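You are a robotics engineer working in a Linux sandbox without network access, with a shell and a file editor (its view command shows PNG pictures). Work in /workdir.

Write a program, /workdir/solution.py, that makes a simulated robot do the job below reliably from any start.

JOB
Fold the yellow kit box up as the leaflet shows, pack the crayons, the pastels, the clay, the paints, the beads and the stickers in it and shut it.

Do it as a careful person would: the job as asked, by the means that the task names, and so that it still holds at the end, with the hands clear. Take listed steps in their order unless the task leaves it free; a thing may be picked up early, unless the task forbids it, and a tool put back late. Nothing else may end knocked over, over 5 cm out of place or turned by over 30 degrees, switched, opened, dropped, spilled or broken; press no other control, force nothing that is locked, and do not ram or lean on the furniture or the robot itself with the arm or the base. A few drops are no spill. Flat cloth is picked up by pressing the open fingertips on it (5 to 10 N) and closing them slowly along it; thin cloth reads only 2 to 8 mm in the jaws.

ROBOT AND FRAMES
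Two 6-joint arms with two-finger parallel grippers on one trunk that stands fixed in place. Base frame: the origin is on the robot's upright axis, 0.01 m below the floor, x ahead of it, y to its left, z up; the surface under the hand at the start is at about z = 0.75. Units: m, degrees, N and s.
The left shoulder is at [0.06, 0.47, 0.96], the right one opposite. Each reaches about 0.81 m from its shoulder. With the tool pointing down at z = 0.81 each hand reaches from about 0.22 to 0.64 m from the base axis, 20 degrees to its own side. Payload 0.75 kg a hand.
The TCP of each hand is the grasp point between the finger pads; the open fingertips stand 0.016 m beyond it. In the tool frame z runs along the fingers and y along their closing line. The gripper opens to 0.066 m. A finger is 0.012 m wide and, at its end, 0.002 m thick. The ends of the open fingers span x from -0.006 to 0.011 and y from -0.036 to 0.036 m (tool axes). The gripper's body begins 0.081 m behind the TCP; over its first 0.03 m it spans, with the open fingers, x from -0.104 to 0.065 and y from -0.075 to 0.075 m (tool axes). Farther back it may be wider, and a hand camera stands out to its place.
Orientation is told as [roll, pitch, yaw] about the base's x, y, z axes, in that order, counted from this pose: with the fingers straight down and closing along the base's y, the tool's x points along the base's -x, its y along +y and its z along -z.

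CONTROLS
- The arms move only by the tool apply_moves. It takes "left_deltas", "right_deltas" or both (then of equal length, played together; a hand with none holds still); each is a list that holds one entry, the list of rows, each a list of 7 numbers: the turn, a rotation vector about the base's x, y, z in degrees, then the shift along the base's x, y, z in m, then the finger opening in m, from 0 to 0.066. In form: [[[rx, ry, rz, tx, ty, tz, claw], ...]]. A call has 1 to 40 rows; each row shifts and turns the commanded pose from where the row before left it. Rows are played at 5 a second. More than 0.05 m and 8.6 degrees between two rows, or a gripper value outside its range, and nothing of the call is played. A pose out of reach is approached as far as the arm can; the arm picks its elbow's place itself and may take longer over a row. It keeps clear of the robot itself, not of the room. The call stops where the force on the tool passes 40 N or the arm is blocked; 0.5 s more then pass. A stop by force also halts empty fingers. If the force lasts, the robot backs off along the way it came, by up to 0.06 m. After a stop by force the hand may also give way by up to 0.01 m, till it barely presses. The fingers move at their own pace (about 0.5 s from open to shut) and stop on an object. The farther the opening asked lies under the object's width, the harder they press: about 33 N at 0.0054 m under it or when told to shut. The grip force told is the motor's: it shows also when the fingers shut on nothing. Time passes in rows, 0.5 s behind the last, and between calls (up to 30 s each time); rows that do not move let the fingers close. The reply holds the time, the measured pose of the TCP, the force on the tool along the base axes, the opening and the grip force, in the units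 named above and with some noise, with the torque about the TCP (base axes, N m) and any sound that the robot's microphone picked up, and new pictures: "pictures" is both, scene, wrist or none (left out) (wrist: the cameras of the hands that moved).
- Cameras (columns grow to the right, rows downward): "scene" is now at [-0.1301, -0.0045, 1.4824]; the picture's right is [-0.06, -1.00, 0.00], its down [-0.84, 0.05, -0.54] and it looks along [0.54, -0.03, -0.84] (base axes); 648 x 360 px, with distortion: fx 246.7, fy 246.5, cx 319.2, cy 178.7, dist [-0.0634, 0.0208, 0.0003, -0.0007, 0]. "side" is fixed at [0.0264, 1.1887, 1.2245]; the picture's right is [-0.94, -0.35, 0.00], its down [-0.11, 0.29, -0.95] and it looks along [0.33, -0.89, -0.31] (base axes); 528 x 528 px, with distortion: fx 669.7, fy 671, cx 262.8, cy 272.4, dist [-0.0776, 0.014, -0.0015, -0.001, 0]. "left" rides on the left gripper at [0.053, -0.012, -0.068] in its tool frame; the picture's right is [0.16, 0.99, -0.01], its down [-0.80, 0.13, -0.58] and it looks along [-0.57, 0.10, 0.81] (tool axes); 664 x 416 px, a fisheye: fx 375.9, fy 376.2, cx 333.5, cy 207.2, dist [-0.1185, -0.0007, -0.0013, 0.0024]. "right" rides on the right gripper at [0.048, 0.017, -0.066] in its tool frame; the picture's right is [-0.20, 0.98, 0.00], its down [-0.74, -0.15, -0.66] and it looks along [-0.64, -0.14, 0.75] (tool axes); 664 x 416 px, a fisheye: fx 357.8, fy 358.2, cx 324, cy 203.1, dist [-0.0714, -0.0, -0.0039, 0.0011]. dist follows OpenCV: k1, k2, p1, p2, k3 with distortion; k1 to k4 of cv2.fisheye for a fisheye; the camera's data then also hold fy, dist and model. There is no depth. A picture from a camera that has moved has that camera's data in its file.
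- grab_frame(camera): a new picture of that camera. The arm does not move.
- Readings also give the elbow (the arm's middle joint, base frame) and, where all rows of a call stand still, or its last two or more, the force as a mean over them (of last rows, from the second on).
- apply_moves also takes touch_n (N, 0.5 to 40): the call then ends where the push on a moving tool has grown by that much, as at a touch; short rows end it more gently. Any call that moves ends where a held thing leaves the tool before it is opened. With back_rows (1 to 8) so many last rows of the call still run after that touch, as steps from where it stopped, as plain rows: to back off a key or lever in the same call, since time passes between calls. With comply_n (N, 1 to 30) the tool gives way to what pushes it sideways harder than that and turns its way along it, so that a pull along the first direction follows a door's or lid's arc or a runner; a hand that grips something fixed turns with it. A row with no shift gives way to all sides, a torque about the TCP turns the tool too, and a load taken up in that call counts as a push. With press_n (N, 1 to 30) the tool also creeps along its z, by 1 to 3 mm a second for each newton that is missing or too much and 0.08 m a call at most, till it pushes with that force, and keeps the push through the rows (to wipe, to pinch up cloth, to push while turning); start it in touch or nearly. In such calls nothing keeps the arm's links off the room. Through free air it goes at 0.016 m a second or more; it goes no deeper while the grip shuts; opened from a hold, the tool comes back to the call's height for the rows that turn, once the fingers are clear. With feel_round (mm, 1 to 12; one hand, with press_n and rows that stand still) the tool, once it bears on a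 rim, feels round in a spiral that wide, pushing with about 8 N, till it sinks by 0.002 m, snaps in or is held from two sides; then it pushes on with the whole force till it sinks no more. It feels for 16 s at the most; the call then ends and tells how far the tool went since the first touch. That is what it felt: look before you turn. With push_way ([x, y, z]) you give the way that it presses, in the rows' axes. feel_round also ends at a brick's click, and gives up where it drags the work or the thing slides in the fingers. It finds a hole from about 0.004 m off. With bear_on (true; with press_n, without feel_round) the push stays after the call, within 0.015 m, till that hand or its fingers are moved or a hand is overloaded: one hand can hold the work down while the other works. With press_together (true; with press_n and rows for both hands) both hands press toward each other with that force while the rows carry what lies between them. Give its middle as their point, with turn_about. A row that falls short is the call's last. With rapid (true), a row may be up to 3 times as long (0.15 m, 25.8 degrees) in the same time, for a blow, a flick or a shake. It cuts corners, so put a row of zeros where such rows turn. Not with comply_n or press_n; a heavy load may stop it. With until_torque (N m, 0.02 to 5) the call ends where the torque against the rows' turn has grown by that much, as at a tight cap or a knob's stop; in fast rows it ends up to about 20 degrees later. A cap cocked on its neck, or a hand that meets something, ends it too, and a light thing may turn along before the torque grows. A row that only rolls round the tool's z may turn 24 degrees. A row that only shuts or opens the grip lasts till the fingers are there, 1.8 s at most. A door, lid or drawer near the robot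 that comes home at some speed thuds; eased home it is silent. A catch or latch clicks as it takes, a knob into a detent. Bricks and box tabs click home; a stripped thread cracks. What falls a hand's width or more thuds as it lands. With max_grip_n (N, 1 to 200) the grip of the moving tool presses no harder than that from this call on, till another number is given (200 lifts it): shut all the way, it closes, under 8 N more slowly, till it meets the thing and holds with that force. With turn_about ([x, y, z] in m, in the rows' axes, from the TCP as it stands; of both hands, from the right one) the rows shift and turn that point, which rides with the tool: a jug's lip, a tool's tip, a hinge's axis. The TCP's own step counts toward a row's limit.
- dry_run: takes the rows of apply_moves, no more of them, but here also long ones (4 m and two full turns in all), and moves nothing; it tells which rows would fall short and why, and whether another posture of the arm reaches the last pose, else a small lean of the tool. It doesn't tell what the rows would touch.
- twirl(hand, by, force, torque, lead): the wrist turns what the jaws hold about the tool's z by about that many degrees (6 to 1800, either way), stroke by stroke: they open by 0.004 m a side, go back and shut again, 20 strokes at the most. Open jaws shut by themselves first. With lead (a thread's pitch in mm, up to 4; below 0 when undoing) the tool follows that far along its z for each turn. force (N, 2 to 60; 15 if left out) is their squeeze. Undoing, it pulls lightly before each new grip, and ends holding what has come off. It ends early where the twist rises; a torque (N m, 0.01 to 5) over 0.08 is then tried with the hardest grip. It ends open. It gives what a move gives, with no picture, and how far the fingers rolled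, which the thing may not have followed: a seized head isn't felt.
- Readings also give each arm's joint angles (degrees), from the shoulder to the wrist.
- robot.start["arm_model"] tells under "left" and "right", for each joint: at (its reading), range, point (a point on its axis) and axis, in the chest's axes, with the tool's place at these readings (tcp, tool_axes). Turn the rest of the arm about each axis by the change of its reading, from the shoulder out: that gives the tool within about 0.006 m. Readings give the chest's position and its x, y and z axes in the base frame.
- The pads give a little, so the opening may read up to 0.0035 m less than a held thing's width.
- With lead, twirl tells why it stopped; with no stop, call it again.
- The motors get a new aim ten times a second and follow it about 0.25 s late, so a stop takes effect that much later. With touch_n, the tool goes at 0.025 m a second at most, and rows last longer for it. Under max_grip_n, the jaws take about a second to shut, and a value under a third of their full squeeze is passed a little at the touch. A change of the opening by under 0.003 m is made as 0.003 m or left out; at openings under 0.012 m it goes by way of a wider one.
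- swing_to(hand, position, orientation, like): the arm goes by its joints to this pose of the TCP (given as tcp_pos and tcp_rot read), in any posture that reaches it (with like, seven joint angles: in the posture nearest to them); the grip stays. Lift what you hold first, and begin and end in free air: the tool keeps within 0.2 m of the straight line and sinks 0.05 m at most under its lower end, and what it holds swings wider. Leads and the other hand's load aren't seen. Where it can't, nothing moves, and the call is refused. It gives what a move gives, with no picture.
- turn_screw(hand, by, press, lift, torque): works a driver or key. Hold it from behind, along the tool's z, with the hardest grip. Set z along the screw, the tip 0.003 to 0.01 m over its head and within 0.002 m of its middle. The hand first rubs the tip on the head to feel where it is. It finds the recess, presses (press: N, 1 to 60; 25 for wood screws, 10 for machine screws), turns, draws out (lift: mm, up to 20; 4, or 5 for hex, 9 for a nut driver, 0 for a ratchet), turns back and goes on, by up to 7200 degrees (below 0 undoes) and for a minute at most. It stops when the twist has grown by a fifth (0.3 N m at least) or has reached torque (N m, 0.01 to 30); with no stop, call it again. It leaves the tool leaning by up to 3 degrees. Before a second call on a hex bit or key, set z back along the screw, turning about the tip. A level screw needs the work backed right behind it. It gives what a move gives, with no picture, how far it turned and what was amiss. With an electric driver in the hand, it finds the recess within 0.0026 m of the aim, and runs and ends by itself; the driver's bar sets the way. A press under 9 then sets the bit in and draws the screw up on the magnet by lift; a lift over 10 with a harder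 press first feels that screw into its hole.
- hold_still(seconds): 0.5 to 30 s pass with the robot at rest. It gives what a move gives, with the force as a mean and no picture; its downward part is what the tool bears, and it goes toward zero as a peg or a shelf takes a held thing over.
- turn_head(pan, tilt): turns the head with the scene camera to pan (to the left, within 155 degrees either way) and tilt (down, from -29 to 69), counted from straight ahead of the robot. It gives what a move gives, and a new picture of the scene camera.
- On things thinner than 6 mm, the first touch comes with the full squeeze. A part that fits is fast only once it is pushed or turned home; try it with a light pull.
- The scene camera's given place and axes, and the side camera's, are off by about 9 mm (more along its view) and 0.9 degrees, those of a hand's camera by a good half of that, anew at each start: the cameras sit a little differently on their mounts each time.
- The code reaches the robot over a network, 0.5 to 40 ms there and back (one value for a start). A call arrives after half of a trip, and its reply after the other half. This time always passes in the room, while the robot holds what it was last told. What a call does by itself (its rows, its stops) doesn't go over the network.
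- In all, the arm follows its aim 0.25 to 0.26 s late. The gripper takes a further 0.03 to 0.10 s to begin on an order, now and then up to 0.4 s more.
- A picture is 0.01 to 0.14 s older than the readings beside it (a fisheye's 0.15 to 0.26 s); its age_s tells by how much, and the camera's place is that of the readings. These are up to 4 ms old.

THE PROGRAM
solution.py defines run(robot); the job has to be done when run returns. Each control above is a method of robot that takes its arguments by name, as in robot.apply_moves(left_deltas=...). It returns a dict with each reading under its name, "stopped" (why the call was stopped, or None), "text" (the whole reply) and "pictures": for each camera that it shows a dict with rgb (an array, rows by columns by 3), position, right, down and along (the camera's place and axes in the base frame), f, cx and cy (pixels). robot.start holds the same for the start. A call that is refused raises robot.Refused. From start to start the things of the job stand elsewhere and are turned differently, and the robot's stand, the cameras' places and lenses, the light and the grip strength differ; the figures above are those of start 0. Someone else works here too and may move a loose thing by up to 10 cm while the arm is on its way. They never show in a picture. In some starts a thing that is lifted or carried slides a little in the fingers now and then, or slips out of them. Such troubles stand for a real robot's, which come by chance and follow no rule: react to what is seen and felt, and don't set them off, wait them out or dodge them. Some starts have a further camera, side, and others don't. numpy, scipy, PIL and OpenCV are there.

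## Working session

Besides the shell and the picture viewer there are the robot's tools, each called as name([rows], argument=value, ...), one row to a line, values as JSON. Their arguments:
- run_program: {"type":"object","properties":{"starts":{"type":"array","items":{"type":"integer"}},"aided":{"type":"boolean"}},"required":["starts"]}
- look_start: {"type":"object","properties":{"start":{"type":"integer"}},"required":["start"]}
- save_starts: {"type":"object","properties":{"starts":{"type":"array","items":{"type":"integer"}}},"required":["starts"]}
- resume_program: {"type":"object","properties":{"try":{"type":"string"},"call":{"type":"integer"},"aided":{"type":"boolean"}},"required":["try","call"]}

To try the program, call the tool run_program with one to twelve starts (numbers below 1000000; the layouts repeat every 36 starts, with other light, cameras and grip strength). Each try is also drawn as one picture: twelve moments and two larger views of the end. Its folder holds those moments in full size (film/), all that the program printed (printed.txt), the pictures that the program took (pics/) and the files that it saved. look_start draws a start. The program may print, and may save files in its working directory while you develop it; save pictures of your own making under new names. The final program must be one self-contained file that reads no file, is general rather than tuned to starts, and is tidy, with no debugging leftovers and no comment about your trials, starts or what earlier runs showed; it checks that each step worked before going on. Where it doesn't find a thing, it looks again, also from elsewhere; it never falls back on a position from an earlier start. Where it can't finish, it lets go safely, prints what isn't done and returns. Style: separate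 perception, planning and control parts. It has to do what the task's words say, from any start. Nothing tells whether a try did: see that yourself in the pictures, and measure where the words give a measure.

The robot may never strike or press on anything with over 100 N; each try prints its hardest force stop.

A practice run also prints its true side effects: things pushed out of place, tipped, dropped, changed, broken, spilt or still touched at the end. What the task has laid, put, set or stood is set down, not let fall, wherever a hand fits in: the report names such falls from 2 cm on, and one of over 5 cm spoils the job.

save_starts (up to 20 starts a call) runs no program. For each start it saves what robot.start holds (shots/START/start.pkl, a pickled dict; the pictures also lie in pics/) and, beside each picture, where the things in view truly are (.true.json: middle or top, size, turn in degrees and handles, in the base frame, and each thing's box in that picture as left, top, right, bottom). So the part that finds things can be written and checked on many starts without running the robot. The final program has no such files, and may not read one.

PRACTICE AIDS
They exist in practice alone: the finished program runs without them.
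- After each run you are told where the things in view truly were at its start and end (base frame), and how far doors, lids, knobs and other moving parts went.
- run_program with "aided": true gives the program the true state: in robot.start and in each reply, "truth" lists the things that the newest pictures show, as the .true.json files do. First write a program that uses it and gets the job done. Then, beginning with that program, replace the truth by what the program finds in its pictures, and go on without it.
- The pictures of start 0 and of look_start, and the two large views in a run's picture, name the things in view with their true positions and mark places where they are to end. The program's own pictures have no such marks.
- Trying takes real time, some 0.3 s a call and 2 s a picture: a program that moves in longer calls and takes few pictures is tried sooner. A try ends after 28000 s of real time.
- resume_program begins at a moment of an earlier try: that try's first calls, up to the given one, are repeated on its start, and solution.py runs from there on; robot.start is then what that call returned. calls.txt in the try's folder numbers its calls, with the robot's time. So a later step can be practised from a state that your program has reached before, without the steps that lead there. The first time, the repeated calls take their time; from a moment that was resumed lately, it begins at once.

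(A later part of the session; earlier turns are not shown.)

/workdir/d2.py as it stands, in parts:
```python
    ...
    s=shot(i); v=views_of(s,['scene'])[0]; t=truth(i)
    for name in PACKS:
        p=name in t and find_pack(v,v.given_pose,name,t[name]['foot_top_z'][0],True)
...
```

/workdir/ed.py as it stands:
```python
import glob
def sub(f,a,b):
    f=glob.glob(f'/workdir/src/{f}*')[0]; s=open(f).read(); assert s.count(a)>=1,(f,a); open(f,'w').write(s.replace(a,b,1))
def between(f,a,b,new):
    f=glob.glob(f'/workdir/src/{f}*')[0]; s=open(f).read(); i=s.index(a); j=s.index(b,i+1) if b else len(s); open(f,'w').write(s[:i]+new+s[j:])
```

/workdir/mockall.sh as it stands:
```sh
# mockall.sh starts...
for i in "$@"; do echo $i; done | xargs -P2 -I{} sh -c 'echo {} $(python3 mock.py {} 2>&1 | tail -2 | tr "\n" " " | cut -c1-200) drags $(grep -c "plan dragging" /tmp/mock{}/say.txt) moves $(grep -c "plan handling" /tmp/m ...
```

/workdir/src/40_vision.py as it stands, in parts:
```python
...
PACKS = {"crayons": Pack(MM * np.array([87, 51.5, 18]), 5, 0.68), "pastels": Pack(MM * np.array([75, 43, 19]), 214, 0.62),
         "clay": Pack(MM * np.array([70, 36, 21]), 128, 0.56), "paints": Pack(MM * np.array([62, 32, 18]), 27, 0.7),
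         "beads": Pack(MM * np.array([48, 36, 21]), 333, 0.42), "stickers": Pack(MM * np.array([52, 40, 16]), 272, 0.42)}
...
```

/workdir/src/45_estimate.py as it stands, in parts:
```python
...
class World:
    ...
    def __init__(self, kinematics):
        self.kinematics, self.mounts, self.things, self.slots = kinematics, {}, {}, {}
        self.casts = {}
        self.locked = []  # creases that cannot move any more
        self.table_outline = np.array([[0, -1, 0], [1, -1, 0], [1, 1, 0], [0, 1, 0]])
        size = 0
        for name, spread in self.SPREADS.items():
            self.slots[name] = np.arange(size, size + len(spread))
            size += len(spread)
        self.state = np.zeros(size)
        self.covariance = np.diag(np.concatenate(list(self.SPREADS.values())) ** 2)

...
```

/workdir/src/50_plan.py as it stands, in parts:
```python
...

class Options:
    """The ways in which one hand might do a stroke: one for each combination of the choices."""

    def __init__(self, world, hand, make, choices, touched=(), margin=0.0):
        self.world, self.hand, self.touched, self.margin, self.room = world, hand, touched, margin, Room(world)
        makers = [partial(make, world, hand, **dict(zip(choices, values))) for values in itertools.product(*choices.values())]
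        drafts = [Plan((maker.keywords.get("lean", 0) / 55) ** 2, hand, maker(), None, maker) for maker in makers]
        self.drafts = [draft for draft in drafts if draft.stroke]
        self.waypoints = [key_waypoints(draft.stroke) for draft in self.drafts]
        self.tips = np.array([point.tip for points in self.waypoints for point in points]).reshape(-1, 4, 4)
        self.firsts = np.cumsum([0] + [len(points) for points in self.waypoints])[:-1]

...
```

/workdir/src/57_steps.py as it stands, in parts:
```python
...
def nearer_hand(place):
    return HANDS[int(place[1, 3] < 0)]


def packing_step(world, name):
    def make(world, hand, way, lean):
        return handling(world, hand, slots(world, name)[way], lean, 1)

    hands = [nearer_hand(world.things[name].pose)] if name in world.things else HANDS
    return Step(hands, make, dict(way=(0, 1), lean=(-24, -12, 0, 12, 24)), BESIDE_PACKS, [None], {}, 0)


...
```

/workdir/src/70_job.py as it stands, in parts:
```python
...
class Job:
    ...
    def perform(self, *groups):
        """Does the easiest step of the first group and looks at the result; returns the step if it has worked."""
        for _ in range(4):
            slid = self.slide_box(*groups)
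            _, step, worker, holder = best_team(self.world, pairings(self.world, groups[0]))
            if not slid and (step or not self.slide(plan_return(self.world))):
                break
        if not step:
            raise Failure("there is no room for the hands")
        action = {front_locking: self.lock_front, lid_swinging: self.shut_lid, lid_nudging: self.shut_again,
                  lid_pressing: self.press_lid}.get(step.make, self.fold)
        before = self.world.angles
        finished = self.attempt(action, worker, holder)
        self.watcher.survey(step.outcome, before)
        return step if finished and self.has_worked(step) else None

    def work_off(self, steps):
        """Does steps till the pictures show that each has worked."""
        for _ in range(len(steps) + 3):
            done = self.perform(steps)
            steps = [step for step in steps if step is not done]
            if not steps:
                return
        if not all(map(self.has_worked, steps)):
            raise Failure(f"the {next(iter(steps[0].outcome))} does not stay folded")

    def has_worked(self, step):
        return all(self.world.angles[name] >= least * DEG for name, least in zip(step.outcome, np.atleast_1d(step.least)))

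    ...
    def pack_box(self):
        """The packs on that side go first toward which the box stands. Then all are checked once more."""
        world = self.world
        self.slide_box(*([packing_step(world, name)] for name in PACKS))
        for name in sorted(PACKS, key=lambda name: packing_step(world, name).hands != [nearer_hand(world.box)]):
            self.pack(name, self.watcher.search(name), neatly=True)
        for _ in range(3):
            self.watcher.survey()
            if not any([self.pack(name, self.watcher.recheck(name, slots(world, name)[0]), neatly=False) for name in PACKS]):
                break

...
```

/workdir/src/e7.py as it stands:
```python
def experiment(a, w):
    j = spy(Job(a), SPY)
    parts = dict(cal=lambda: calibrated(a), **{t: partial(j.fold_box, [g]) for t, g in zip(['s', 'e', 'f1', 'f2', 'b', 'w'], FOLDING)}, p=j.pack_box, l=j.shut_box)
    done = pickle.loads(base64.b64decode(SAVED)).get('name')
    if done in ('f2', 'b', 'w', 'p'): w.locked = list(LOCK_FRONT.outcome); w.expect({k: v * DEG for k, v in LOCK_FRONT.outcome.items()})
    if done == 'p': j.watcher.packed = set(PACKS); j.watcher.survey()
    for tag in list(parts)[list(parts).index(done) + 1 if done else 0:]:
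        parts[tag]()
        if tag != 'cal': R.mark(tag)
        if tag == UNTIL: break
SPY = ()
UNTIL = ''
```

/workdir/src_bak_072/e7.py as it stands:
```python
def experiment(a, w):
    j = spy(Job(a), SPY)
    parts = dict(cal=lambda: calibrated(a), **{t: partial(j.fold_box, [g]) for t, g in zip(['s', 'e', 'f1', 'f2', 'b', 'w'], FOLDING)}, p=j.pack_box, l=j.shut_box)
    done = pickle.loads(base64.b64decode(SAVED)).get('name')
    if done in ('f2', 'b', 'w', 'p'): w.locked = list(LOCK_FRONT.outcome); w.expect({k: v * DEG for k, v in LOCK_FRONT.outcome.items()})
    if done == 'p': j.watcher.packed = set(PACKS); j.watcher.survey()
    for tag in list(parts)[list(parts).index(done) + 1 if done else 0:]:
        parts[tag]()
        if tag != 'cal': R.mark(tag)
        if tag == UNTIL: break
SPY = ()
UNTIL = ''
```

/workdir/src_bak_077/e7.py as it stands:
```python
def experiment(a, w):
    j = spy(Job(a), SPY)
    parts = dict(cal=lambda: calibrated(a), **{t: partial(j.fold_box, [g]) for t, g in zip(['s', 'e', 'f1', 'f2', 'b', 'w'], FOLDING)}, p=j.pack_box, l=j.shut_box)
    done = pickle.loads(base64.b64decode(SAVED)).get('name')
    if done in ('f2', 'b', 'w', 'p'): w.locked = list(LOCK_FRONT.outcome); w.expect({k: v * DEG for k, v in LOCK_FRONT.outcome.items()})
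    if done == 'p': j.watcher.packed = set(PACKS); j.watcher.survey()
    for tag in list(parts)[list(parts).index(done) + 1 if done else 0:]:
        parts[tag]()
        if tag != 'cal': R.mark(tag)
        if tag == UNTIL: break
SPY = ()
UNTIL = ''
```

```bash
cd /workdir && python3 - <<'E'
from ed import *
sub('50','''class Options:''','''def likeness(first, second):
    """The share of their choices that two plans have in common."""
    if (first.hand, first.make.func) != (second.hand, second.make.func):
        return 0
    return np.mean([value == second.make.keywords[key] for key, value in first.make.keywords.items()])


class Options:''')
sub('50','''        self.drafts = [draft for draft in drafts if draft.stroke]
''','''        self.drafts = [draft._replace(cost=draft.cost + sum(likeness(draft, plan) ** 4 for plan in world.failed_plans))
                       for draft in drafts if draft.stroke]
''')
sub('45','''        self.locked = []  # creases that cannot move any more
''','''        self.locked = []  # creases that cannot move any more
        self.failed_plans = []  # those tried in vain for the present step
''')
sub('70','''        return step if finished and self.has_worked(step) else None
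''','''        worked = finished and self.has_worked(step)
        self.world.failed_plans = [] if worked else self.world.failed_plans + [worker]
        return step if worked else None
''')
sub('70',"range(len(steps) + 3)","range(len(steps) + 6)")
E
cat src/47_things.py; cat src/10_geometry.py; sed -n 40,200p src/30_box.py
```

```text
# ======================================================================================
# Perception: the packs and the leaflet
# ======================================================================================
LOOKALIKES = {"paints": ["card"], "crayons": ["paints"], "beads": ["crayons"]}
ABOVE_PACKS = 0.025
LEAFLET_SIZE, LEAFLET_LEAN = np.array([0.004, 0.42, 0.3]), 30 * DEG


def rectangle(length, width, yaw):
    """A turned rectangle as a mask of plan cells."""
    x, y, _ = np.moveaxis(CELL * np.mgrid[-20:21, -20:21, :1].transpose(1, 2, 3, 0)[:, :, 0] @ rotation(Z * yaw), -1, 0)
    return ((np.abs(x) < length / 2) & (np.abs(y) < width / 2)).astype(np.float32)


def average(plan, mask):
    return cv2.filter2D(plan, -1, mask / mask.sum(), borderType=cv2.BORDER_CONSTANT)


def find_pack(view, eye, name, ground, allowed, on_card=False, lenience=0.7):
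    """A pack that lies at the height `ground` within the allowed pixels, as a solid, or None.

    Colours that look like its own count as much as `lenience` tells.
    """
    size = PACKS[name].size
    pixels = plan_pixels(view, eye, ground + size[2] / 2)
    lookalikes = [colour for colour in LOOKALIKES.get(name, ()) if colour != "card" or not on_card]
    own = sample((view.mask(name) + lenience * view.mask(*lookalikes)) * allowed, pixels)
    bare = sample(view.mask("table"), pixels) + on_card
    best = (-np.inf,)
    for yaw in np.arange(0, 180, 15) * DEG:
        ring = rectangle(*size[:2] + 0.04, yaw) - rectangle(*size[:2] + 0.016, yaw)
        scores = (average(own, rectangle(*size[:2], yaw)) - average(own, ring)) * np.minimum(average(bare, ring) / 0.55, 1)
        best = max(best, (scores.max(), *PLAN[np.unravel_index(np.argmax(scores), scores.shape)], yaw))
    if best[0] < 0.4:
        return None
    return fit_pack(view, eye, name, ground, allowed, *best[1:], lookalikes)


def fit_pack(view, eye, name, ground, allowed, x, y, yaw, lookalikes=()):
    """Fits a pack's place and size to how far its patch of colour reaches in each direction."""
    def solid(values):
        size = PACKS[name].size * (*values[3:], 1)
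        return Solid(level_pose(*values[:2], ground + size[2] / 2, values[2]), size)

    start = np.array([x, y, yaw, 1, 1])
    core = view.silhouette(eye, corners(solid([x, y, yaw, 0.8, 0.8])))
    if not core.any() or view.mask("table")[core].mean() > 0.6:
        return None
    colour = view.chroma[core]
    rivals = np.min([np.abs(view.chroma - view.tints[other]) for other in ("table", "card", "grey") if other not in lookalikes], 0)
    patch = np.abs(view.chroma - np.median(colour.real) - 1j * np.median(colour.imag)) < np.minimum(rivals, 0.35)
    patch &= allowed & view.silhouette(eye, corners(solid(start)._replace(size=PACKS[name].size + (0.03, 0.03, 0))))
    patch &= view.brightness > 0.2 * np.median(view.brightness[core])
    _, parts = cv2.connectedComponents(cv2.morphologyEx(patch.astype(np.uint8), cv2.MORPH_OPEN, np.ones((3, 3))))
    patch = np.isin(parts, parts[core & (parts > 0)])
    if not patch.any():
        return None
    directions = polar(np.arange(0, 360, 5) * DEG)
    reach = (np.argwhere(patch)[:, ::-1] @ directions).max(0) + 0.5

    def misfit(values):
        return np.r_[(view.project(eye, corners(solid(values))) @ directions).max(0) - reach, 30 * (values[3:] - 1), 30 * (values[3] - values[4])]

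    fits = [least_squares(misfit, start + (0, 0, turn, 0, 0), loss="soft_l1", x_scale=(MM, MM, DEG, 0.02, 0.02))
            for turn in (0, np.pi / 2)]
    best = min(fits, key=lambda fit: fit.cost).x
    return solid(best) if 0.75 < best[3:].min() and best[3:].max() < 1.2 else None


def box_silhouette(view, world):
    return box_mask(view, world.eye(view), world.edge_points()) > 0


def find_packs(view, world, names):
    """Those of the named packs that the picture shows on the table."""
    eye, found = world.eye(view), {}
    allowed = open_table(view, eye, world, 1, ABOVE_PACKS) & ~box_silhouette(view, world)
    for lenience, name in itertools.product((0, 0.7), names):
        pack = name not in found and find_pack(view, eye, name, world.table, allowed, lenience=lenience)
        if pack:
            found[name] = pack
            allowed &= ~view.silhouette(eye, corners(pack))
    return found


def find_pack_near(view, world, name, near=None):
    """A pack in a close picture, on the box or on the table, and if given not far from where it was.

    What lies just there on the table is taken for it even if glare has bleached it.
    """
    eye, box, value = world.eye(view), box_silhouette(view, world), view.rgb.max(2)
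    allowed = open_table(view, eye, world, 1, ABOVE_PACKS) | box
    if near:
        allowed &= view.silhouette(eye, corners(near._replace(size=near.size + (0.24, 0.24, 0))))
    beside = allowed & ~box & ~view.silhouette(eye, *(corners(world.things[each]) for each in PACKS if each in world.things and each != name))
    shaded_card = box.any() and (view.mask("paints") > 0) & (value < 0.7 * np.median(value[box]))
    return (find_pack(view, eye, name, world.table, beside)
            or find_pack(view, eye, name, world.table + CARD, allowed & box & ~shaded_card, on_card=True)
            or near and fit_pack(view, eye, name, world.table, beside, *near.pose[:2, 3], np.arctan2(*near.pose[1::-1, 0])))


def plainness(view, world, name, pack):
    """The share of a pack that shows in its colour; glare or a poor fit lessens it."""
    return view.mask(name)[view.silhouette(world.eye(view), corners(pack))].mean() if pack else 0


def find_table(view, eye, table):
    """The outline of as much of the table's top as the picture shows."""
    plan = sample(view.mask("table"), plan_pixels(view, eye, table)) > 0.5
    _, parts, stats, _ = cv2.connectedComponentsWithStats(cv2.morphologyEx(plan.astype(np.uint8), cv2.MORPH_OPEN, np.ones((7, 7))))
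    if not parts.any():
        raise Failure("the table is not to be seen")
    large = (parts > 0) & (stats[parts, cv2.CC_STAT_AREA] > 0.25 * stats[1:, cv2.CC_STAT_AREA].max())
    hull = cv2.convexHull(PLAN[large].astype(np.float32))[:, 0]
    return np.c_[hull, np.full(len(hull), table)]


def find_leaflet(view, eye, table):
    """The leaflet as a leaning slab, from where its white lower edge stands on the table, or None."""
    plan = sample(view.white - view.mask("table"), plan_pixels(view, eye, table))
    half = LEAFLET_SIZE[1] / 2
    along = np.linspace(0.01 - half, half - 0.01, 40)
    white = [(x, y, 0) for x in (0.005, 0.012) for y in along]
    bare = [(-x, y, 0) for x, y, _ in white] + [(x, side * (half + y), 0) for x in (0.005, 0.012)
                                                 for side in (1, -1) for y in np.arange(0.01, 0.07, 0.01)]
    score, x, y, yaw = search_plan(plan, np.array(white + bare), np.repeat([1, -1], [len(white), len(bare)]), range(-60, 61))
    if score < 0.5:
        return None
    return Solid(level_pose(x, y, table, yaw) @ pose(axes=rotation(Y * LEAFLET_LEAN)) @ pose(LEAFLET_SIZE * Z / 2), LEAFLET_SIZE)


"""Folds the yellow kit box, packs the six packs into it and shuts it."""
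import itertools
import re
from collections import namedtuple
from contextlib import suppress
from functools import cached_property, partial

import cv2
import numpy as np
from scipy.optimize import least_squares
from scipy.spatial.distance import cdist
from scipy.spatial.transform import Rotation

# ======================================================================================
# Geometry
# ======================================================================================
DEG = np.pi / 180
MM = 0.001
X, Y, Z = np.eye(3)
NO_LOAD = np.zeros(6)  # force and torque
HANDS = ("left", "right")
Solid = namedtuple("Solid", "pose size")


class Failure(Exception):
    """A step that cannot be done or did not work."""


class Slip(Failure):
    """What the jaws held has given way or slipped out."""


def other(hand):
    return HANDS[1 - HANDS.index(hand)]


def unit(v):
    v = np.asarray(v, float)
    return v / (np.linalg.norm(v, axis=-1, keepdims=True) + 1e-12)


def cross(a, b, forward=np.array([1, 2, 0]), back=np.array([2, 0, 1])):
    return a.take(forward, -1) * b.take(back, -1) - a.take(back, -1) * b.take(forward, -1)


def polar(angle):
    return np.array([np.cos(angle), np.sin(angle)])


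def wrap(angle):
    return (angle + np.pi) % (2 * np.pi) - np.pi


def rotation(vector):
    return cv2.Rodrigues(np.asarray(vector, float))[0]


def rotation_vector(matrix):
    return Rotation.from_matrix(matrix).as_rotvec()


def pose(position=(0, 0, 0), axes=np.eye(3)):
    result = np.eye(4)
    result[:3, :3], result[:3, 3] = axes, position
    return result


def small_pose(twist):
    """Pose from a rotation vector followed by a shift."""
    return pose(twist[3:], rotation(twist[:3]))


def inverse(frame):
    return pose(-frame[:3, :3].T @ frame[:3, 3], frame[:3, :3].T)


def transform(frame, points):
    return np.asarray(points, float) @ frame[:3, :3].T + frame[:3, 3]


def turn_about(point, axis, angle):
    axes = rotation(np.asarray(axis) * angle)
    return pose(point - axes @ point, axes)


def blend(start, end, share):
    turn = rotation_vector(end[:3, :3] @ start[:3, :3].T)
    return pose(start[:3, 3] + share * (end[:3, 3] - start[:3, 3]), rotation(share * turn) @ start[:3, :3])


def separation(start, end):
    """Distance and angle between two poses."""
    return (np.linalg.norm(end[:3, 3] - start[:3, 3]),
            np.linalg.norm(rotation_vector(end[:3, :3] @ start[:3, :3].T)))


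def corners(solid):
    return transform(solid.pose, np.array(list(itertools.product((-0.5, 0.5), repeat=3))) * solid.size)


def level_pose(x, y, z, yaw):
    return pose((x, y, z), rotation(Z * yaw))


def within(outline, points, margin=0.0):
    """Which points lie over a convex outline, at least `margin` inside its edges."""
    inwards = cross(Z, unit(np.roll(outline, -1, 0) - outline))
    inwards *= np.sign(np.sum(inwards * (outline.mean(0) - outline), 1))[:, None]
    return np.all(points @ inwards.T - np.sum(inwards * outline, 1) > margin, -1)


                panel.axis * [1, sign, 1], [(sign * x, y) for x, y in panel.outline], panel.creases)
    return {name: panel._replace(pivot=np.array([*panel.pivot, CARD / 2]),
                                 outline=np.array([[x, y, CARD / 2] for x, y in panel.outline]))
            for name, panel in panels.items()}


PANELS = make_panels()
NAMES = list(PANELS)
HINGES = NAMES[1:]
FLAT_SOLIDS = {name: Solid(pose((panel.outline.min(0) + panel.outline.max(0)) / 2), np.ptp(panel.outline, axis=0) + CARD * Z)
               for name, panel in PANELS.items()}


def panel_frames(angles):
    """For each panel, the pose that carries it from the flat blank to its folded place."""
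    frames = {"floor": np.eye(4)}
    for name in HINGES:
        panel = PANELS[name]
        frames[name] = frames[panel.parent] @ turn_about(panel.pivot, panel.axis, angles.get(name, 0.0))
    return frames


def sample_edges(step=0.004):
    """Points along the panels' edges: place, outward direction, the panel's number and whether the edge is cut."""
    samples = []
    for number, panel in enumerate(PANELS.values()):
        for edge, (start, end) in enumerate(zip(panel.outline, np.roll(panel.outline, -1, 0))):
            length = np.linalg.norm(end - start)
            outward = cross(unit(end - start), Z)
            outward *= np.sign(outward @ (start - panel.outline.mean(0)))
            if length >= 0.008:
                samples += [(start + unit(end - start) * along, outward, number, edge not in panel.creases)
                            for along in np.linspace(0.003, length - 0.003, max(1, int(length / step)))]
    return [np.array(column) for column in zip(*samples)]


EDGE_POINTS, EDGE_OUTWARDS, EDGE_OWNERS, EDGE_CUT = sample_edges()
SLIT = (np.abs(np.abs(EDGE_POINTS[:, 0]) - 0.0985) < 0.002) & (np.abs(EDGE_POINTS[:, 1]) < 0.146)
BLANK_RIM = EDGE_CUT & ~SLIT
```

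```bash
cd /workdir && for d in runs/077* runs/078*; do echo $d $(sed -n '/mark w/,/mark p/p' $d/say.txt | grep -o "plan [a-z]* [lr]" | awk '{printf "%s%s ", substr($2,1,1), $3}'); done; cat mock.py | head -80
```

```text
runs/077_start115 dl hl hl hl hr hr hr
runs/077_start118 dl hl hl hl hr rr hr hr
runs/077_start121 hl hl hl hl hr hl hl hl hl hr rr hr
runs/077_start124 dl hl hl hl hl dl dl hr hr hr
runs/077_start127 dl hl hl hl hr hr hr
runs/077_start130 dl hl hl rl hl hr dl rr hr hr hr hr hr hr hr hr hr hr
runs/077_start133 dl hl hl hl hl dr hr rr hr hr hr
runs/077_start136 dl hr hr hr hl rl hl hl
runs/077_start139 dl hl hl hl hl hr hr rr rr rr hr
runs/077_start142 dl hl hl hl hr hr hr
runs/077_start65 dl hl hl hl hr hr hr
runs/077_start88 dl hl hl hl hr hr hr hr
runs/078_start144 dl hl dl dl hl hl hl hr hr hr
runs/078_start146
runs/078_start147 dl hr rr hr hr hr hr hl hl hl
runs/078_start149 dl hr hr rr hr hl hl hl hl
runs/078_start150 dl hl hl hl hr hr hr
runs/078_start152 dl hl hl hl hr hr hr hr
runs/078_start153 dl hl hl hl hr hr hr
runs/078_start155 dl hl hl hl hr hr hr
runs/078_start156 dl hr hr hr hl hl hl
runs/078_start159 dl hl hl hl dl hr hr dl hr
runs/078_start161 dl hl hl hl hr hr hr
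runs/078_start162 dl hr hr hr hl hl hl
# python3 mock.py [start] : dry-runs solution.py on an ideal robot (no contacts), prints say.txt tail
import os; os.environ['OMP_NUM_THREADS']='1'
import sys,pickle,json,numpy as np
from dev import shot,truth
G={'MOCK':1}; exec(compile(open('solution.py').read(),'solution.py','exec'),G); globals().update({k:v for k,v in G.items() if not k.startswith('__')})
i=int(sys.argv[1]) if len(sys.argv)>1 else 0
class Mock:
    class Refused(Exception): pass
    def __init__(s,i):
        s.start=shot(i); s.start['truth']=list(truth(i).values()); s.k={h:Kinematics(h) for h in HANDS}; s.t=0; s.pics=0; s.calls=0
        s.q={h:s.k[h].read_joints(s.start) for h in HANDS}; s.cmd={h:Servo(s.k[h],s.start).command for h in HANDS}; s.w={h:OPEN for h in HANDS}
        M=pickle.loads(G['base64'].b64decode(G['SAVED'])) if 'SAVED' in G else {}
        for h,d in M.get('servo',{}).items(): s.q[h]=d['q']; s.cmd[h]=d['command']; s.w[h]=d['width']
    def reply(s):
        r=dict(s.start,pictures={},stopped=None,text='time',time_s=s.t); s.calls+=1
        for h in HANDS:
            T=s.k[h].forward(s.q[h]); m=s.k[h].mirror
            r[h+'_tcp_pos']=T[:3,3]; r[h+'_tcp_rot']=Rotation.from_matrix(T[:3,:3]@TOOL_DOWN).as_euler('xyz',degrees=True)
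            r[h+'_joint angles']=np.insert(s.q[h]*[m,1,1,m,1,m]/DEG,2,0); r[h+'_width']=s.w[h]; r[h+'_mean force']=np.zeros(3)
        return r
    def apply_moves(s,**kw):
        for h in HANDS:
            if h+'_deltas' not in kw: continue
            rows=np.array(kw[h+'_deltas'][0]); assert len(rows)<=40
            for d in rows:
                assert 0<=d[6]<=.066
                s.cmd[h]=pose(s.cmd[h][:3,3]+d[3:6],rotation(d[:3]*DEG)@s.cmd[h][:3,:3]); s.w[h]=d[6]
                qc=s.k[h].solve(s.cmd[h],s.q[h]); q=qc
                for _ in range(4): q=qc+SAG_PER_LOAD*s.k[h].gravity_load(q)
                s.q[h]=q
        s.t+=len(rows)*.2+.5
        return s.reply()
    def hold_still(s,seconds): s.t+=seconds; return s.reply()
    def turn_head(s,**kw): return dict(s.reply(),pictures={'scene':s.start['pictures']['scene']})
    def grab_frame(s,camera): s.pics+=1; return dict(stopped=None,text='taken',truth=s.start['truth'],pictures={camera:s.start['pictures'][camera]})
G['World'].refine=lambda s,views,*a,**k:[999]*len(views); G['align_to_blank']=lambda v,e:e
G['locate_box']=lambda *a,**k:[999]
G['Arms'].land=lambda s,goals:goals and s.move({h:[g] for h,g in goals.items()},rest=6)
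G['find_pack_near']=lambda v,w,n,near=None:near; G['Job'].is_holding=lambda s,p:True
G['find_packs']=lambda v,w,names:{n:Solid(level_pose(*t['centre'][:2],w.table+PACKS[n].size[2]/2,(t.get('turn',t.get('yaw'))+90*(t['size'][1]>t['size'][0]))*DEG),PACKS[n].size) for n,t in truth(i).items() if n in names}
MOVED={}; _f=G['find_packs']; G['find_packs']=lambda v,w,names:{n:MOVED.get(n,p) for n,p in _f(v,w,names).items()}
_r=G['Job'].rake
def rake(s,p):
    _r(s,p); k=p.make.keywords; n=[n for n,t in s.world.things.items() if t is k['pack']][0]; MOVED[n]=k['pack']._replace(pose=pose((*RAKE*polar(k['heading']*DEG),0))@k['pack'].pose)
G['Job'].rake=rake
_n=G['Arms'].note
def note(s,r): s.clicks+=1; return _n(s,r)
G['Arms'].note=note; G['OVERSHOOT']=1
m=Mock(i); os.makedirs(f'/tmp/mock{i}',exist_ok=True); os.chdir(f'/tmp/mock{i}'); G['run'](m)
t=open('say.txt').read(); print('ERROR '+t[-400:] if 'Traceback' in t or 'Error' in t or 'Failure' in t else 'ok','time %.0f calls %d pics %d'%(m.t,m.calls,m.pics))
```

```bash
cd /workdir && python3 - <<'E'
from ed import *
sub('70','''        """The packs on that side go first toward which the box stands. Then all are checked once more."""''','''        """Lays the packs in one after the other, then checks them all once more."""''')
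sub('70',"for name in sorted(PACKS, key=lambda name: packing_step(world, name).hands != [nearer_hand(world.box)]):","for name in PACKS:")
E
python3 build.py e7.py && time sh mockall.sh 22 32 4 11 2 20
```

```text
32 ok time 1693 calls 681 pics 117 drags 4 moves 6 fails 0
22 ok time 1937 calls 789 pics 140 drags 8 moves 6 fails 0
4 ok time 1661 calls 696 pics 119 drags 5 moves 6 fails 0
11 ok time 1641 calls 667 pics 116 drags 4 moves 6 fails 1
2 ok time 1679 calls 691 pics 118 drags 6 moves 6 fails 0
20 ok time 1730 calls 713 pics 123 drags 6 moves 6 fails 1
real	6m0.798s
user	11m15.013s
sys	0m2.519s
```

```bash
cd /workdir && cat src/[0-9]*.py | grep -v "R.say" | awk '{n++; if (length($0)>120) a++; if (length($0)>130) b++} END {print n,a,b}'; grep -nE '^.{121,}$' src/[0-9]*.py | grep -v R.say | cut -c5- | head -150
```

```text
2570 84 27
30_box.py:49:FLAT_SOLIDS = {name: Solid(pose((panel.outline.min(0) + panel.outline.max(0)) / 2), np.ptp(panel.outline, axis=0) + CARD * Z)
40_vision.py:5:PACKS = {"crayons": Pack(MM * np.array([87, 51.5, 18]), 5, 0.68), "pastels": Pack(MM * np.array([75, 43, 19]), 214, 0.62),
40_vision.py:7:         "beads": Pack(MM * np.array([48, 36, 21]), 333, 0.42), "stickers": Pack(MM * np.array([52, 40, 16]), 272, 0.42)}
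40_vision.py:73:        paper = cv2.morphologyEx(cv2.morphologyEx(self.white, cv2.MORPH_OPEN, np.ones((3, 3))), cv2.MORPH_CLOSE, np.ones((21, 21)))
45_estimate.py:71:        return self.kinematics[hand].solve(inverse(self.base(hand)) @ tip @ inverse(TIP), near) - self.part(hand + " joints")
45_estimate.py:118:                points, owners, seen, normals = match(view, self.box @ guesses[number] if guessed else eye, poses, reach)
46_locate.py:59:    backdrops = [view.backdrop[::SHRINK, ::SHRINK] * open_table(view, eye, world, SHRINK) for view, eye in zip(views, eyes)]
46_locate.py:86:    best = max((climb(guess, (32, 16, 8, 4)) for guess in np.unique([best, expected, expected - change], axis=0)), key=overlap)
46_locate.py:93:    spreads[hinges] += [2 * DEG * (abs(angle) > 3 * DEG and name not in world.locked) for name, angle in world.angles.items()]
47_things.py:32:        scores = (average(own, rectangle(*size[:2], yaw)) - average(own, ring)) * np.minimum(average(bare, ring) / 0.55, 1)
47_things.py:50:    rivals = np.min([np.abs(view.chroma - view.tints[other]) for other in ("table", "card", "grey") if other not in lookalikes], 0)
47_things.py:62:        return np.r_[(view.project(eye, corners(solid(values))) @ directions).max(0) - reach, 30 * (values[3:] - 1), 30 * (values[3] - values[4])]
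47_things.py:95:    beside = allowed & ~box & ~view.silhouette(eye, *(corners(world.things[each]) for each in PACKS if each in world.things and each != name))
47_things.py:99:            or near and fit_pack(view, eye, name, world.table, beside, *near.pose[:2, 3], np.arctan2(*near.pose[1::-1, 0])))
47_things.py:110:    _, parts, stats, _ = cv2.connectedComponentsWithStats(cv2.morphologyEx(plan.astype(np.uint8), cv2.MORPH_OPEN, np.ones((7, 7))))
47_things.py:126:    score, x, y, yaw = search_plan(plan, np.array(white + bare), np.repeat([1, -1], [len(white), len(bare)]), range(-60, 61))
47_things.py:129:    return Solid(level_pose(x, y, table, yaw) @ pose(axes=rotation(Y * LEAFLET_LEAN)) @ pose(LEAFLET_SIZE * Z / 2), LEAFLET_SIZE)
50_plan.py:27:    cost = shortfall(margins, 25, 4).sum(-1) + 2 * shortfall(elbow, 60, 24) + shortfall(elbow, 112, 140) + shortfall(wrist, 25, 5)
50_plan.py:95:            options.append((left.cost + right.cost + 30 * max(min(gaps[0], gaps[-1], 0.03) - gaps.min(), 0), left, right))
50_plan.py:103:        spheres = self.spheres(hand, np.array([self.world.tip(hand, q) for q in states[:, :6]]), states[:, :6], states[:, 6])
50_plan.py:105:        return Plan(0.05 * length + 50 * max(min(gaps[0], gaps[-1], 0.025) - gaps.min(), 0), hand, stations, spheres, None)
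50_plan.py:131:        makers = [partial(make, world, hand, **dict(zip(choices, values))) for values in itertools.product(*choices.values())]
50_plan.py:156:            spheres = self.room.spheres(self.hand, motion @ self.tips[part], joints[part], [point.width for point in points])
50_plan.py:157:            clearance = self.room.clearances(spheres, self.touched, [point.angles for point in points], motion).min() - self.margin
50_plan.py:159:                cost += 3 * shortfall(clearance, GOOD_CLEARANCE, 0) + 0.02 * np.abs(joints[first] - PARKED[self.hand]).sum()
55_strokes.py:87:        return waypoint(self.world, middle + tip_lift(axes) * Z, axes, width, lever=bearer * self.flip * width / 2, **more)
55_strokes.py:97:        return self.place(1, point, tilt, bearer=1, force=self.vector(force * normal - squeeze * polar(direction)), **more)
55_strokes.py:102:            return self.place(1, (length + gap, height - MM), PRY_TILT, bearer=1, pace=SLOW, force=self.vector((-push, -down)), **more)
55_strokes.py:170:        frame, facing = (panel_frames({**world.angles, name: each})[name] for each in (angle, np.clip(angle, 0, 80 * DEG)))
55_strokes.py:205:    """Pries up the end of the front flaps, nips the crease at the front wall's top and pulls that wall up by the inner one.
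55_strokes.py:210:    first_wall, first_curl = world.angles["front wall"] / DEG, (world.angles["wall top"] + world.angles["inner wall"]) / DEG
55_strokes.py:217:                           pace=SLOW if force else MEDIUM, width=np.interp(wall + curl, (45, 70), (OPEN, 0.034)), angles=angles)
55_strokes.py:227:        return crease.place(0, WALL * polar(wall * DEG) + 0.015 * polar(direction * DEG), 90 - direction, width, pace=SLOW if force else MEDIUM,
55_strokes.py:228:                            force=crease.vector(force * polar(direction * DEG)), angles=front_chain(wall * DEG, (direction - wall) * DEG)[0])
55_strokes.py:233:        near = lifting(first_wall, first_curl, gap=0.015) if first_curl < 42 else pulling(first_wall, first_wall + first_curl, width=0.036)
55_strokes.py:236:        states = ((0, 0, 0.2), (3, 3, 0.5), (7, 7, 1.1), (12, 11, 2), (18, 13, 2.3), (30, 12, 2), (42, 10, 2), (54, 8, 1.7), (65, 8, 1.5))
55_strokes.py:238:        stroke["lift"] = [lifting(min(first_wall + wall, top), first_curl + curl, force) for wall, curl, force in states]
55_strokes.py:264:        point = edge - np.interp(curl, (66, 96), (0.013, 0.008)) * polar(direction) - CARD / 2 * polar(direction + np.pi / 2)
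55_strokes.py:267:                            force=crease.vector((np.interp(curl, (90, 130), (-2, 0)), np.interp(curl, (40, 80, 100, 128, 145), (0, -2, -8, -6, -3)))))
55_strokes.py:270:        return crease.place(0, (outward, up), tilt, width, pace=pace, force=-down * Z, angles=front_chain(np.pi / 2, np.pi)[0])
55_strokes.py:280:            "regrip": [astride(middle, 0.008, 0.014)] * 3 + [astride(middle, 0.017, width) for width in (0.014, 0.014, 0)],
55_strokes.py:293:    axes, bottom = pack.pose[:3, :3] @ rotation(Y * lean * DEG) @ tool_axes(-Z, flip * Y), pack.pose[:3, 3] - height / 2 * Z
55_strokes.py:325:    crease, lid_up = Crease(world, "front wall", along, lean, flip), {"back wall": np.pi / 2, "lid": 22 * DEG, "lid flap": 80 * DEG}
55_strokes.py:341:        return Waypoint(frame @ inverse(world.box) @ flat.tip, width, MEDIUM, np.r_[force * frame[:3, 2], 0, 0, 0], {"back wall": angle})
55_strokes.py:372:                           np.interp(turn, (30, 70, 100, 134, 155), (0.023, 0.033, 0.02, 0.02, 0.085)) - short, width=width, angles=angles)
55_strokes.py:378:            "lower": [at(turn, 1.3, width=width) for turn, width in ((125, astride), (134, astride), (145, 0.02), (155, 0.012))],
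55_strokes.py:393:        return crease.place(1, on_lid, tilt or min(-np.arctan2(*span[::-1]) / DEG, -6), width or np.linalg.norm(span), pace=pace,
55_strokes.py:400:            "hold": [at(max(start, 158), 110, 0.028, FLAP_FORCE), at(166, 108, 0.028, FLAP_FORCE), at(171, 100, 0.02, FLAP_FORCE)],
55_strokes.py:420:        return waypoint(world, (0, end * (HALF_DEPTH + 0.005 + gap), 0.03), axes, OPEN, SLOW, -end * share * FLAP_FORCE * Y,
55_strokes.py:440:        return waypoint(world, point, axes, OPEN, SLOW, share * crease.vector(4 * inward + along), angles=lid_chain(wall, turn)[0])
57_steps.py:5:HOLD_SPOTS = {"floor": (-0.06, -0.02, 0.02, 0.06), "middle": (0, 0.02, 0.04), "front": (-0.04, -0.01), "back": (0.06, 0.17),
57_steps.py:42:    return Step([hand], partial(ear_folding, name=name, bend=bend * DEG), choices, touched, spots, {name: 0.58 * bend}, 55)
57_steps.py:48:    return Step(["right"], partial(flap_folding, name=name, bend=bend * DEG, press=press), choices, family("lid"), ["lid"],
57_steps.py:64:NUDGE_LID = Step(["right"], lid_nudging, dict(lean=(30, 40, 50), spin=FLIPS), NAMES, ["front wall"], SWING_LID.outcome, 0)
57_steps.py:65:PRESS_LID = Step(HANDS, lid_pressing, dict(lean=(10, 25, 40), bearing=(-30, 0, 30), spin=(0, 180)), NAMES, [None], SWING_LID.outcome, 0)
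57_steps.py:79:        return Options(world, hand, backing, dict(end=[1 if spot == "back wall" else -1], lean=(30, 40, 50), spin=FLIPS), NAMES)
57_steps.py:94:    """Lookouts for the hands from which their cameras tell most about the box. `busy` holds the joints of a hand that stays."""
57_steps.py:132:    return [Solid(world.box @ level_pose(*SLOTS[name], CARD + size[2] / 2, turn), size) for turn in (-np.pi / 2, np.pi / 2)]
57_steps.py:148:    """Whether a pack lies in the box clear of the lid's wings and flap and, if `neatly`, also of the other packs' places."""
57_steps.py:151:    return inside and (not neatly or cdist(corners(pack), corners(slots(world, name)[0]._replace(size=pack.size))).min(1).max() < 0.012)
57_steps.py:158:    return gaps[0, [each != name for each in room.names]].min() > 0.008 and within(world.table_outline, spot.pose[:3, 3], 0.05)
57_steps.py:165:    spots = [pack._replace(pose=level_pose(*shoulder[:2] + distance * polar(bearing), world.table + pack.size[2] / 2, bearing))
57_steps.py:193:        before, after = (abs(np.linalg.norm(each.pose[:2, 3] - world.kinematics[hand].shoulder[:2]) - HANDY) for each in (pack, spot))
57_steps.py:196:            plans += [plan._replace(cost=plan.cost + 30 * after) for plan in Options(world, hand, raking, choices, [name]).plans()]
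57_steps.py:202:    workers = [(step, Options(world, hand, step.make, step.choices, step.touched)) for step in steps for hand in step.hands]
57_steps.py:208:    """Motions that slide the box to another place on the table without touching the leaflet or the robot, and their costs."""
57_steps.py:213:    for dx, dy, turn in itertools.product(np.linspace(-0.125, 0.125, 11), np.linspace(-0.2, 0.2, 11), np.linspace(-40, 40, 9)):
57_steps.py:222:                yield travel * (4 + 25 * np.mean(gaps[1:, packs] < 0.005, 0).sum()) + 3 * straying + crowding, goal @ inverse(box)
57_steps.py:230:    plans = [plan for hand in HANDS for plan in Options(world, hand, partial(dragging, motion=motion), choices, NAMES + list(PACKS)).plans()]
57_steps.py:237:        return sum(min(sum(options.reach(motion)[1].min(initial=np.inf) for options in pair) for _, *pair in pairs) for pairs in groups)
57_steps.py:240:    places = sorted(((cost + reach_cost(motion), cost, motion) for cost, motion in placements(world)), key=lambda entry: entry[0])
60_control.py:35:            change = 0.25 * np.sign(self.kinematics.solve(pose(MM * row.heading) @ self.kinematics.forward(row.q), row.q) - row.q)
60_control.py:47:        sizes = np.linalg.norm(deltas[:, :3], axis=1) / 8.5, np.linalg.norm(deltas[:, 3:6], axis=1) / 0.049, deeper / (3 * MM)
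60_control.py:127:                return self.play({hand: part[done:] for hand, part in both.items()}, carrying=len(pieces) == 1, **options)
65_watch.py:14:        self.cameras = {view.camera: View(view.camera, view.lens, view.joints, {view.camera: AJAR}) for view in arms.look(*HANDS)}
65_watch.py:40:        `expected` holds the degrees to which creases have gone; where that is in doubt, `before` holds their former angles.
65_watch.py:78:        """Finds a pack that has been laid down. One that shows nowhere is too like the card, and lies as it was laid."""
65_watch.py:86:        tips = np.array([plan.stroke["approach"][0].tip for plan in Options(self.world, hand, viewing, choices, margin=0.04).plans()
70_job.py:44:            self.arms.move({plan.hand: [point._replace(load=point.load * [1, 1, factor, 1, 1, 1]) for point in plan.stroke[phase]]}, rest=1)
70_job.py:177:        """The right hand pushes a lid that has sprung back over the box, while the left one keeps the box from sliding."""
70_job.py:258:        return all(self.world.angles[name] >= least * DEG for name, least in zip(step.outcome, np.atleast_1d(step.least)))
70_job.py:320:        """Lays a pack, last seen as `pack`, in its place; tells whether it had to. One that has fallen into the box is laid down anew."""
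70_job.py:354:            if not any([self.pack(name, self.watcher.recheck(name, slots(world, name)[0]), neatly=False) for name in PACKS]):
70_job.py:372:    parts = {"finding the box": job.watcher.calibrate, "folding it": job.fold_box, "packing it": job.pack_box, "shutting it": job.shut_box}
```

run_program(starts=[146,155,161,164,167,168,170,176,177,179,145,148], aided=true)

```text
start 146: the program ran to its end; ended at 1472 s after 646 calls; force stops 0; side effects: none; picture: runs/079_start146/film.png
truly, at the start (base frame, m): yellow kit box middle [0.41, 0.113, 0.738], turned -176.0 degrees; crayons middle [0.263, 0.439, 0.745], turned -94.0 degrees; yellow kit box inside top [0.41, 0.112, 0.739], turned -176.0 degrees; pastels middle [0.6, -0.34, 0.746], turned 26.0 degrees; clay middle [0.386, -0.341, 0.747], turned -25.0 degrees; paints middle [0.466, -0.4, 0.746], turned 159.0 degrees; beads middle [0.695, 0.271, 0.748], turned 13.0 degrees; stickers middle [0.306, 0.334, 0.744], turned 11.0 degrees; yellow kit box front wall middle [0.401, 0.23, 0.738], turned to -0.0 degrees (shut 90.0, open 0.0); yellow kit box wall top middle [0.399, 0.258, 0.738], turned to -0.0 degrees (shut 90.0, open 0.0); yellow kit box right front ear middle [0.28, 0.221, 0.738], turned to -0.0 degrees (shut 90.0, open 0.0); yellow kit box inner wall middle [0.397, 0.286, 0.738], turned to 0.0 degrees (shut 90.0, open 0.0); yellow kit box right side middle [0.288, 0.104, 0.738], turned to 0.0 degrees (shut 90.0, open 0.0); yellow kit box right lid wing middle [0.316, -0.126, 0.738], turned to 0.0 degrees (shut 90.0, open 0.0); yellow kit box left front ear middle [0.522, 0.239, 0.738], turned to -0.0 degrees (shut 90.0, open 0.0); yellow kit box lid middle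 [0.427, -0.114, 0.738], turned to 0.0 degrees (shut 90.0, open 0.0)
truly, at the end (base frame, m): yellow kit box middle [0.357, 0.051, 0.738], turned -175.0 degrees; crayons middle [0.404, 0.086, 0.748], turned -79.0 degrees; yellow kit box inside top [0.357, 0.05, 0.739], turned -175.0 degrees; pastels middle [0.306, 0.003, 0.749], turned 96.0 degrees; clay middle [0.351, 0.081, 0.75], turned -82.0 degrees; paints middle [0.298, 0.082, 0.749], turned 96.0 degrees; beads middle [0.418, 0.005, 0.751], turned -86.0 degrees; stickers middle [0.362, 0.005, 0.747], turned 96.0 degrees; yellow kit box right lid wing middle [0.27, 0.039, 0.767], turned to 100.8 degrees (shut 90.0, open 0.0); yellow kit box right back ear middle [0.297, -0.043, 0.763], turned to 89.5 degrees (shut 90.0, open 0.0); yellow kit box right side middle [0.261, 0.042, 0.763], turned to 89.4 degrees (shut 90.0, open 0.0); yellow kit box lid middle [0.358, 0.044, 0.787], turned to 93.2 degrees (shut 90.0, open 0.0); yellow kit box back wall middle [0.366, -0.041, 0.763], turned to 87.6 degrees (shut 90.0, open 0.0); yellow kit box right front ear middle [0.282, 0.133, 0.763], turned to 89.6 degrees (shut 90.0, open 0.0); yellow kit box wall top middle [0.349, 0.14, 0.789], turned to 81.7 degrees (shut 90.0, open 0.0); yellow kit box left back ear middle [0.434, -0.03, 0.763], turned to 89.6 degrees (shut 90.0, open 0.0)
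truly, parts that move: yellow kit box front wall turns from 90 (shut) to 0 (open) degrees: -0 at the start, -0 to 90.5 on the way, 89.5 at the end; yellow kit box wall top turns from 90 (shut) to 0 (open) degrees: -0 at the start, -0 to 97.2 on the way, 81.7 at the end; yellow kit box right front ear turns from 90 (shut) to 0 (open) degrees: -0 at the start, -27.9 to 139 on the way, 89.6 at the end; yellow kit box inner wall turns from 90 (shut) to 0 (open) degrees: 0 at the start, 0 to 108.9 on the way, 97.4 at the end; yellow kit box right side turns from 90 (shut) to 0 (open) degrees: 0 at the start, 0 to 146.7 on the way, 89.4 at the end; yellow kit box right lid wing turns from 90 (shut) to 0 (open) degrees: 0 at the start, 0 to 172 on the way, 100.8 at the end; yellow kit box left front ear turns from 90 (shut) to 0 (open) degrees: -0 at the start, -27.9 to 131.5 on the way, 89.6 at the end; yellow kit box lid turns from 90 (shut) to 0 (open) degrees: 0 at the start, -1.9 to 93.2 on the way, 93.2 at the end

start 155: the program ran to its end; ended at 1596 s after 716 calls; force stops 0; side effects: none; picture: runs/079_start155/film.png
truly, at the start (base frame, m): yellow kit box middle [0.462, 0.087, 0.74], turned 138.0 degrees; crayons middle [0.295, 0.301, 0.748], turned 38.0 degrees; yellow kit box inside top [0.461, 0.085, 0.742], turned 138.0 degrees; pastels middle [0.447, -0.481, 0.748], turned -43.0 degrees; clay middle [0.304, 0.409, 0.749], turned 113.0 degrees; paints middle [0.386, 0.33, 0.747], turned 92.0 degrees; beads middle [0.459, -0.277, 0.749], turned 24.0 degrees; stickers middle [0.319, -0.374, 0.746], turned -167.0 degrees; yellow kit box left lid wing middle [0.39, -0.16, 0.74], turned to 0.0 degrees (shut 90.0, open 0.0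); yellow kit box lid middle [0.309, -0.083, 0.74], turned to 0.0 degrees (shut 90.0, open 0.0); yellow kit box left back ear middle [0.474, -0.081, 0.74], turned to 0.0 degrees (shut 90.0, open 0.0); yellow kit box lid flap middle [0.238, -0.162, 0.74], turned to 0.0 degrees (shut 90.0, open 0.0); yellow kit box back wall middle [0.384, 0.0, 0.74], turned to -0.0 degrees (shut 90.0, open 0.0); yellow kit box right side middle [0.372, 0.168, 0.74], turned to 0.0 degrees (shut 90.0, open 0.0); yellow kit box right back ear middle [0.294, 0.082, 0.74], turned to 0.0 degrees (shut 90.0, open 0.0); yellow kit box right lid wing middle [0.224, -0.011, 0.74], turned to 0.0 degrees (shut 90.0, open 0.0)
truly, at the end (base frame, m): yellow kit box middle [0.365, -0.014, 0.74], turned -177.0 degrees; crayons middle [0.415, 0.015, 0.751], turned 94.0 degrees; yellow kit box inside top [0.365, -0.015, 0.742], turned -177.0 degrees; pastels middle [0.315, -0.061, 0.751], turned 93.0 degrees; clay middle [0.364, 0.017, 0.752], turned 91.0 degrees; paints middle [0.312, 0.021, 0.75], turned 95.0 degrees; beads middle [0.425, -0.062, 0.752], turned 93.0 degrees; stickers middle [0.372, -0.068, 0.749], turned -86.0 degrees; yellow kit box right lid wing middle [0.277, -0.023, 0.77], turned to 99.2 degrees (shut 90.0, open 0.0); yellow kit box right side middle [0.269, -0.02, 0.765], turned to 89.6 degrees (shut 90.0, open 0.0); yellow kit box right front ear middle [0.293, 0.07, 0.765], turned to 89.6 degrees (shut 90.0, open 0.0); yellow kit box right back ear middle [0.302, -0.106, 0.765], turned to 90.4 degrees (shut 90.0, open 0.0); yellow kit box lid middle [0.366, -0.021, 0.789], turned to 93.0 degrees (shut 90.0, open 0.0); yellow kit box back wall middle [0.371, -0.106, 0.765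], turned to 87.6 degrees (shut 90.0, open 0.0); yellow kit box wall top middle [0.36, 0.075, 0.791], turned to 81.1 degrees (shut 90.0, open 0.0); yellow kit box lid flap middle [0.361, 0.066, 0.768], turned to 86.8 degrees (shut 90.0, open 0.0)
truly, parts that move: yellow kit box left lid wing turns from 90 (shut) to 0 (open) degrees: 0 at the start, 0 to 172 on the way, 100.7 at the end; yellow kit box lid turns from 90 (shut) to 0 (open) degrees: 0 at the start, -1.8 to 93 on the way, 93 at the end; yellow kit box left back ear turns from 90 (shut) to 0 (open) degrees: 0 at the start, -17 to 147.9 on the way, 89.4 at the end; yellow kit box lid flap turns from 90 (shut) to 0 (open) degrees: 0 at the start, 0 to 122.8 on the way, 86.8 at the end; yellow kit box back wall turns from 90 (shut) to 0 (open) degrees: -0 at the start, -0.1 to 90.5 on the way, 87.6 at the end; yellow kit box right side turns from 90 (shut) to 0 (open) degrees: 0 at the start, 0 to 154 on the way, 89.6 at the end; yellow kit box right back ear turns from 90 (shut) to 0 (open) degrees: 0 at the start, -56.2 to 157.6 on the way, 90.4 at the end; yellow kit box right lid wing turns from 90 (shut) to 0 (open) degrees: 0 at the start, 0 to 170.4 on the way, 99.2 at the end

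start 161: the program ran to its end; ended at 1556 s after 689 calls; force stops 0; side effects: none; picture: runs/079_start161/film.png
truly, at the start (base frame, m): yellow kit box middle [0.42, -0.011, 0.749], turned 173.0 degrees; crayons middle [0.641, 0.343, 0.756], turned -76.0 degrees; yellow kit box inside top [0.42, -0.013, 0.751], turned 173.0 degrees; pastels middle [0.335, 0.259, 0.757], turned -56.0 degrees; clay middle [0.24, -0.514, 0.758], turned -161.0 degrees; paints middle [0.421, -0.51, 0.756], turned -147.0 degrees; beads middle [0.506, 0.327, 0.758], turned 151.0 degrees; stickers middle [0.532, -0.412, 0.756], turned 124.0 degrees; yellow kit box lid middle [0.39, -0.237, 0.749], turned to 0.0 degrees (shut 90.0, open 0.0); yellow kit box right front ear middle [0.315, 0.121, 0.749], turned to -0.0 degrees (shut 90.0, open 0.0); yellow kit box back wall middle [0.405, -0.127, 0.749], turned to -0.0 degrees (shut 90.0, open 0.0); yellow kit box right lid wing middle [0.279, -0.226, 0.749], turned to 0.0 degrees (shut 90.0, open 0.0); yellow kit box front wall middle [0.435, 0.105, 0.749], turned to -0.0 degrees (shut 90.0, open 0.0); yellow kit box right side middle [0.299, 0.005, 0.749], turned to 0.0 degrees (shut 90.0, open 0.0); yellow kit box right back ear middle [0.284, -0.111, 0.749], turned to 0.0 degrees (shut 90.0, open 0.0); yellow kit box wall top middle [0.439, 0.133, 0.749], turned to -0.0 degrees (shut 90.0, open 0.0)
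truly, at the end (base frame, m): yellow kit box middle [0.365, -0.014, 0.749], turned -158.0 degrees; crayons middle [0.398, 0.029, 0.759], turned -68.0 degrees; yellow kit box inside top [0.365, -0.015, 0.751], turned -158.0 degrees; pastels middle [0.331, -0.067, 0.76], turned -68.0 degrees; clay middle [0.349, 0.011, 0.761], turned 113.0 degrees; paints middle [0.301, -0.005, 0.759], turned 111.0 degrees; beads middle [0.435, -0.039, 0.761], turned 112.0 degrees; stickers middle [0.389, -0.068, 0.759], turned -68.0 degrees; yellow kit box lid middle [0.367, -0.02, 0.796], turned to 94.2 degrees (shut 90.0, open 0.0); yellow kit box wall top middle [0.331, 0.068, 0.8], turned to 81.7 degrees (shut 90.0, open 0.0); yellow kit box left lid wing middle [0.448, 0.016, 0.776], turned to 99.7 degrees (shut 90.0, open 0.0); yellow kit box right back ear middle [0.335, -0.122, 0.774], turned to 90.0 degrees (shut 90.0, open 0.0); yellow kit box left side middle [0.454, 0.023, 0.774], turned to 89.6 degrees (shut 90.0, open 0.0); yellow kit box inner wall middle [0.332, 0.064, 0.775], turned to 97.4 degrees (shut 90.0, open 0.0); yellow kit box lid flap middle [0.334, 0.06, 0.772], turned to 85.6 degrees (shut 90.0, open 0.0); yellow kit box front wall middle [0.33, 0.071, 0.774], turned to 89.5 degrees (shut 90.0, open 0.0)
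truly, parts that move: yellow kit box lid turns from 90 (shut) to 0 (open) degrees: 0 at the start, -1.9 to 94.2 on the way, 94.2 at the end; yellow kit box right front ear turns from 90 (shut) to 0 (open) degrees: -0 at the start, -27.9 to 137.8 on the way, 89.6 at the end; yellow kit box back wall turns from 90 (shut) to 0 (open) degrees: -0 at the start, -0.2 to 90.5 on the way, 88 at the end; yellow kit box right lid wing turns from 90 (shut) to 0 (open) degrees: 0 at the start, 0 to 170.7 on the way, 100.4 at the end; yellow kit box front wall turns from 90 (shut) to 0 (open) degrees: -0 at the start, -0 to 90.4 on the way, 89.5 at the end; yellow kit box right side turns from 90 (shut) to 0 (open) degrees: 0 at the start, 0 to 146.8 on the way, 88.9 at the end; yellow kit box right back ear turns from 90 (shut) to 0 (open) degrees: 0 at the start, -27.9 to 155.9 on the way, 90 at the end; yellow kit box wall top turns from 90 (shut) to 0 (open) degrees: -0 at the start, -0 to 96.8 on the way, 81.7 at the end

start 164: the program ran to its end; ended at 1686 s after 762 calls; force stops 0; side effects: none; picture: runs/079_start164/film.png
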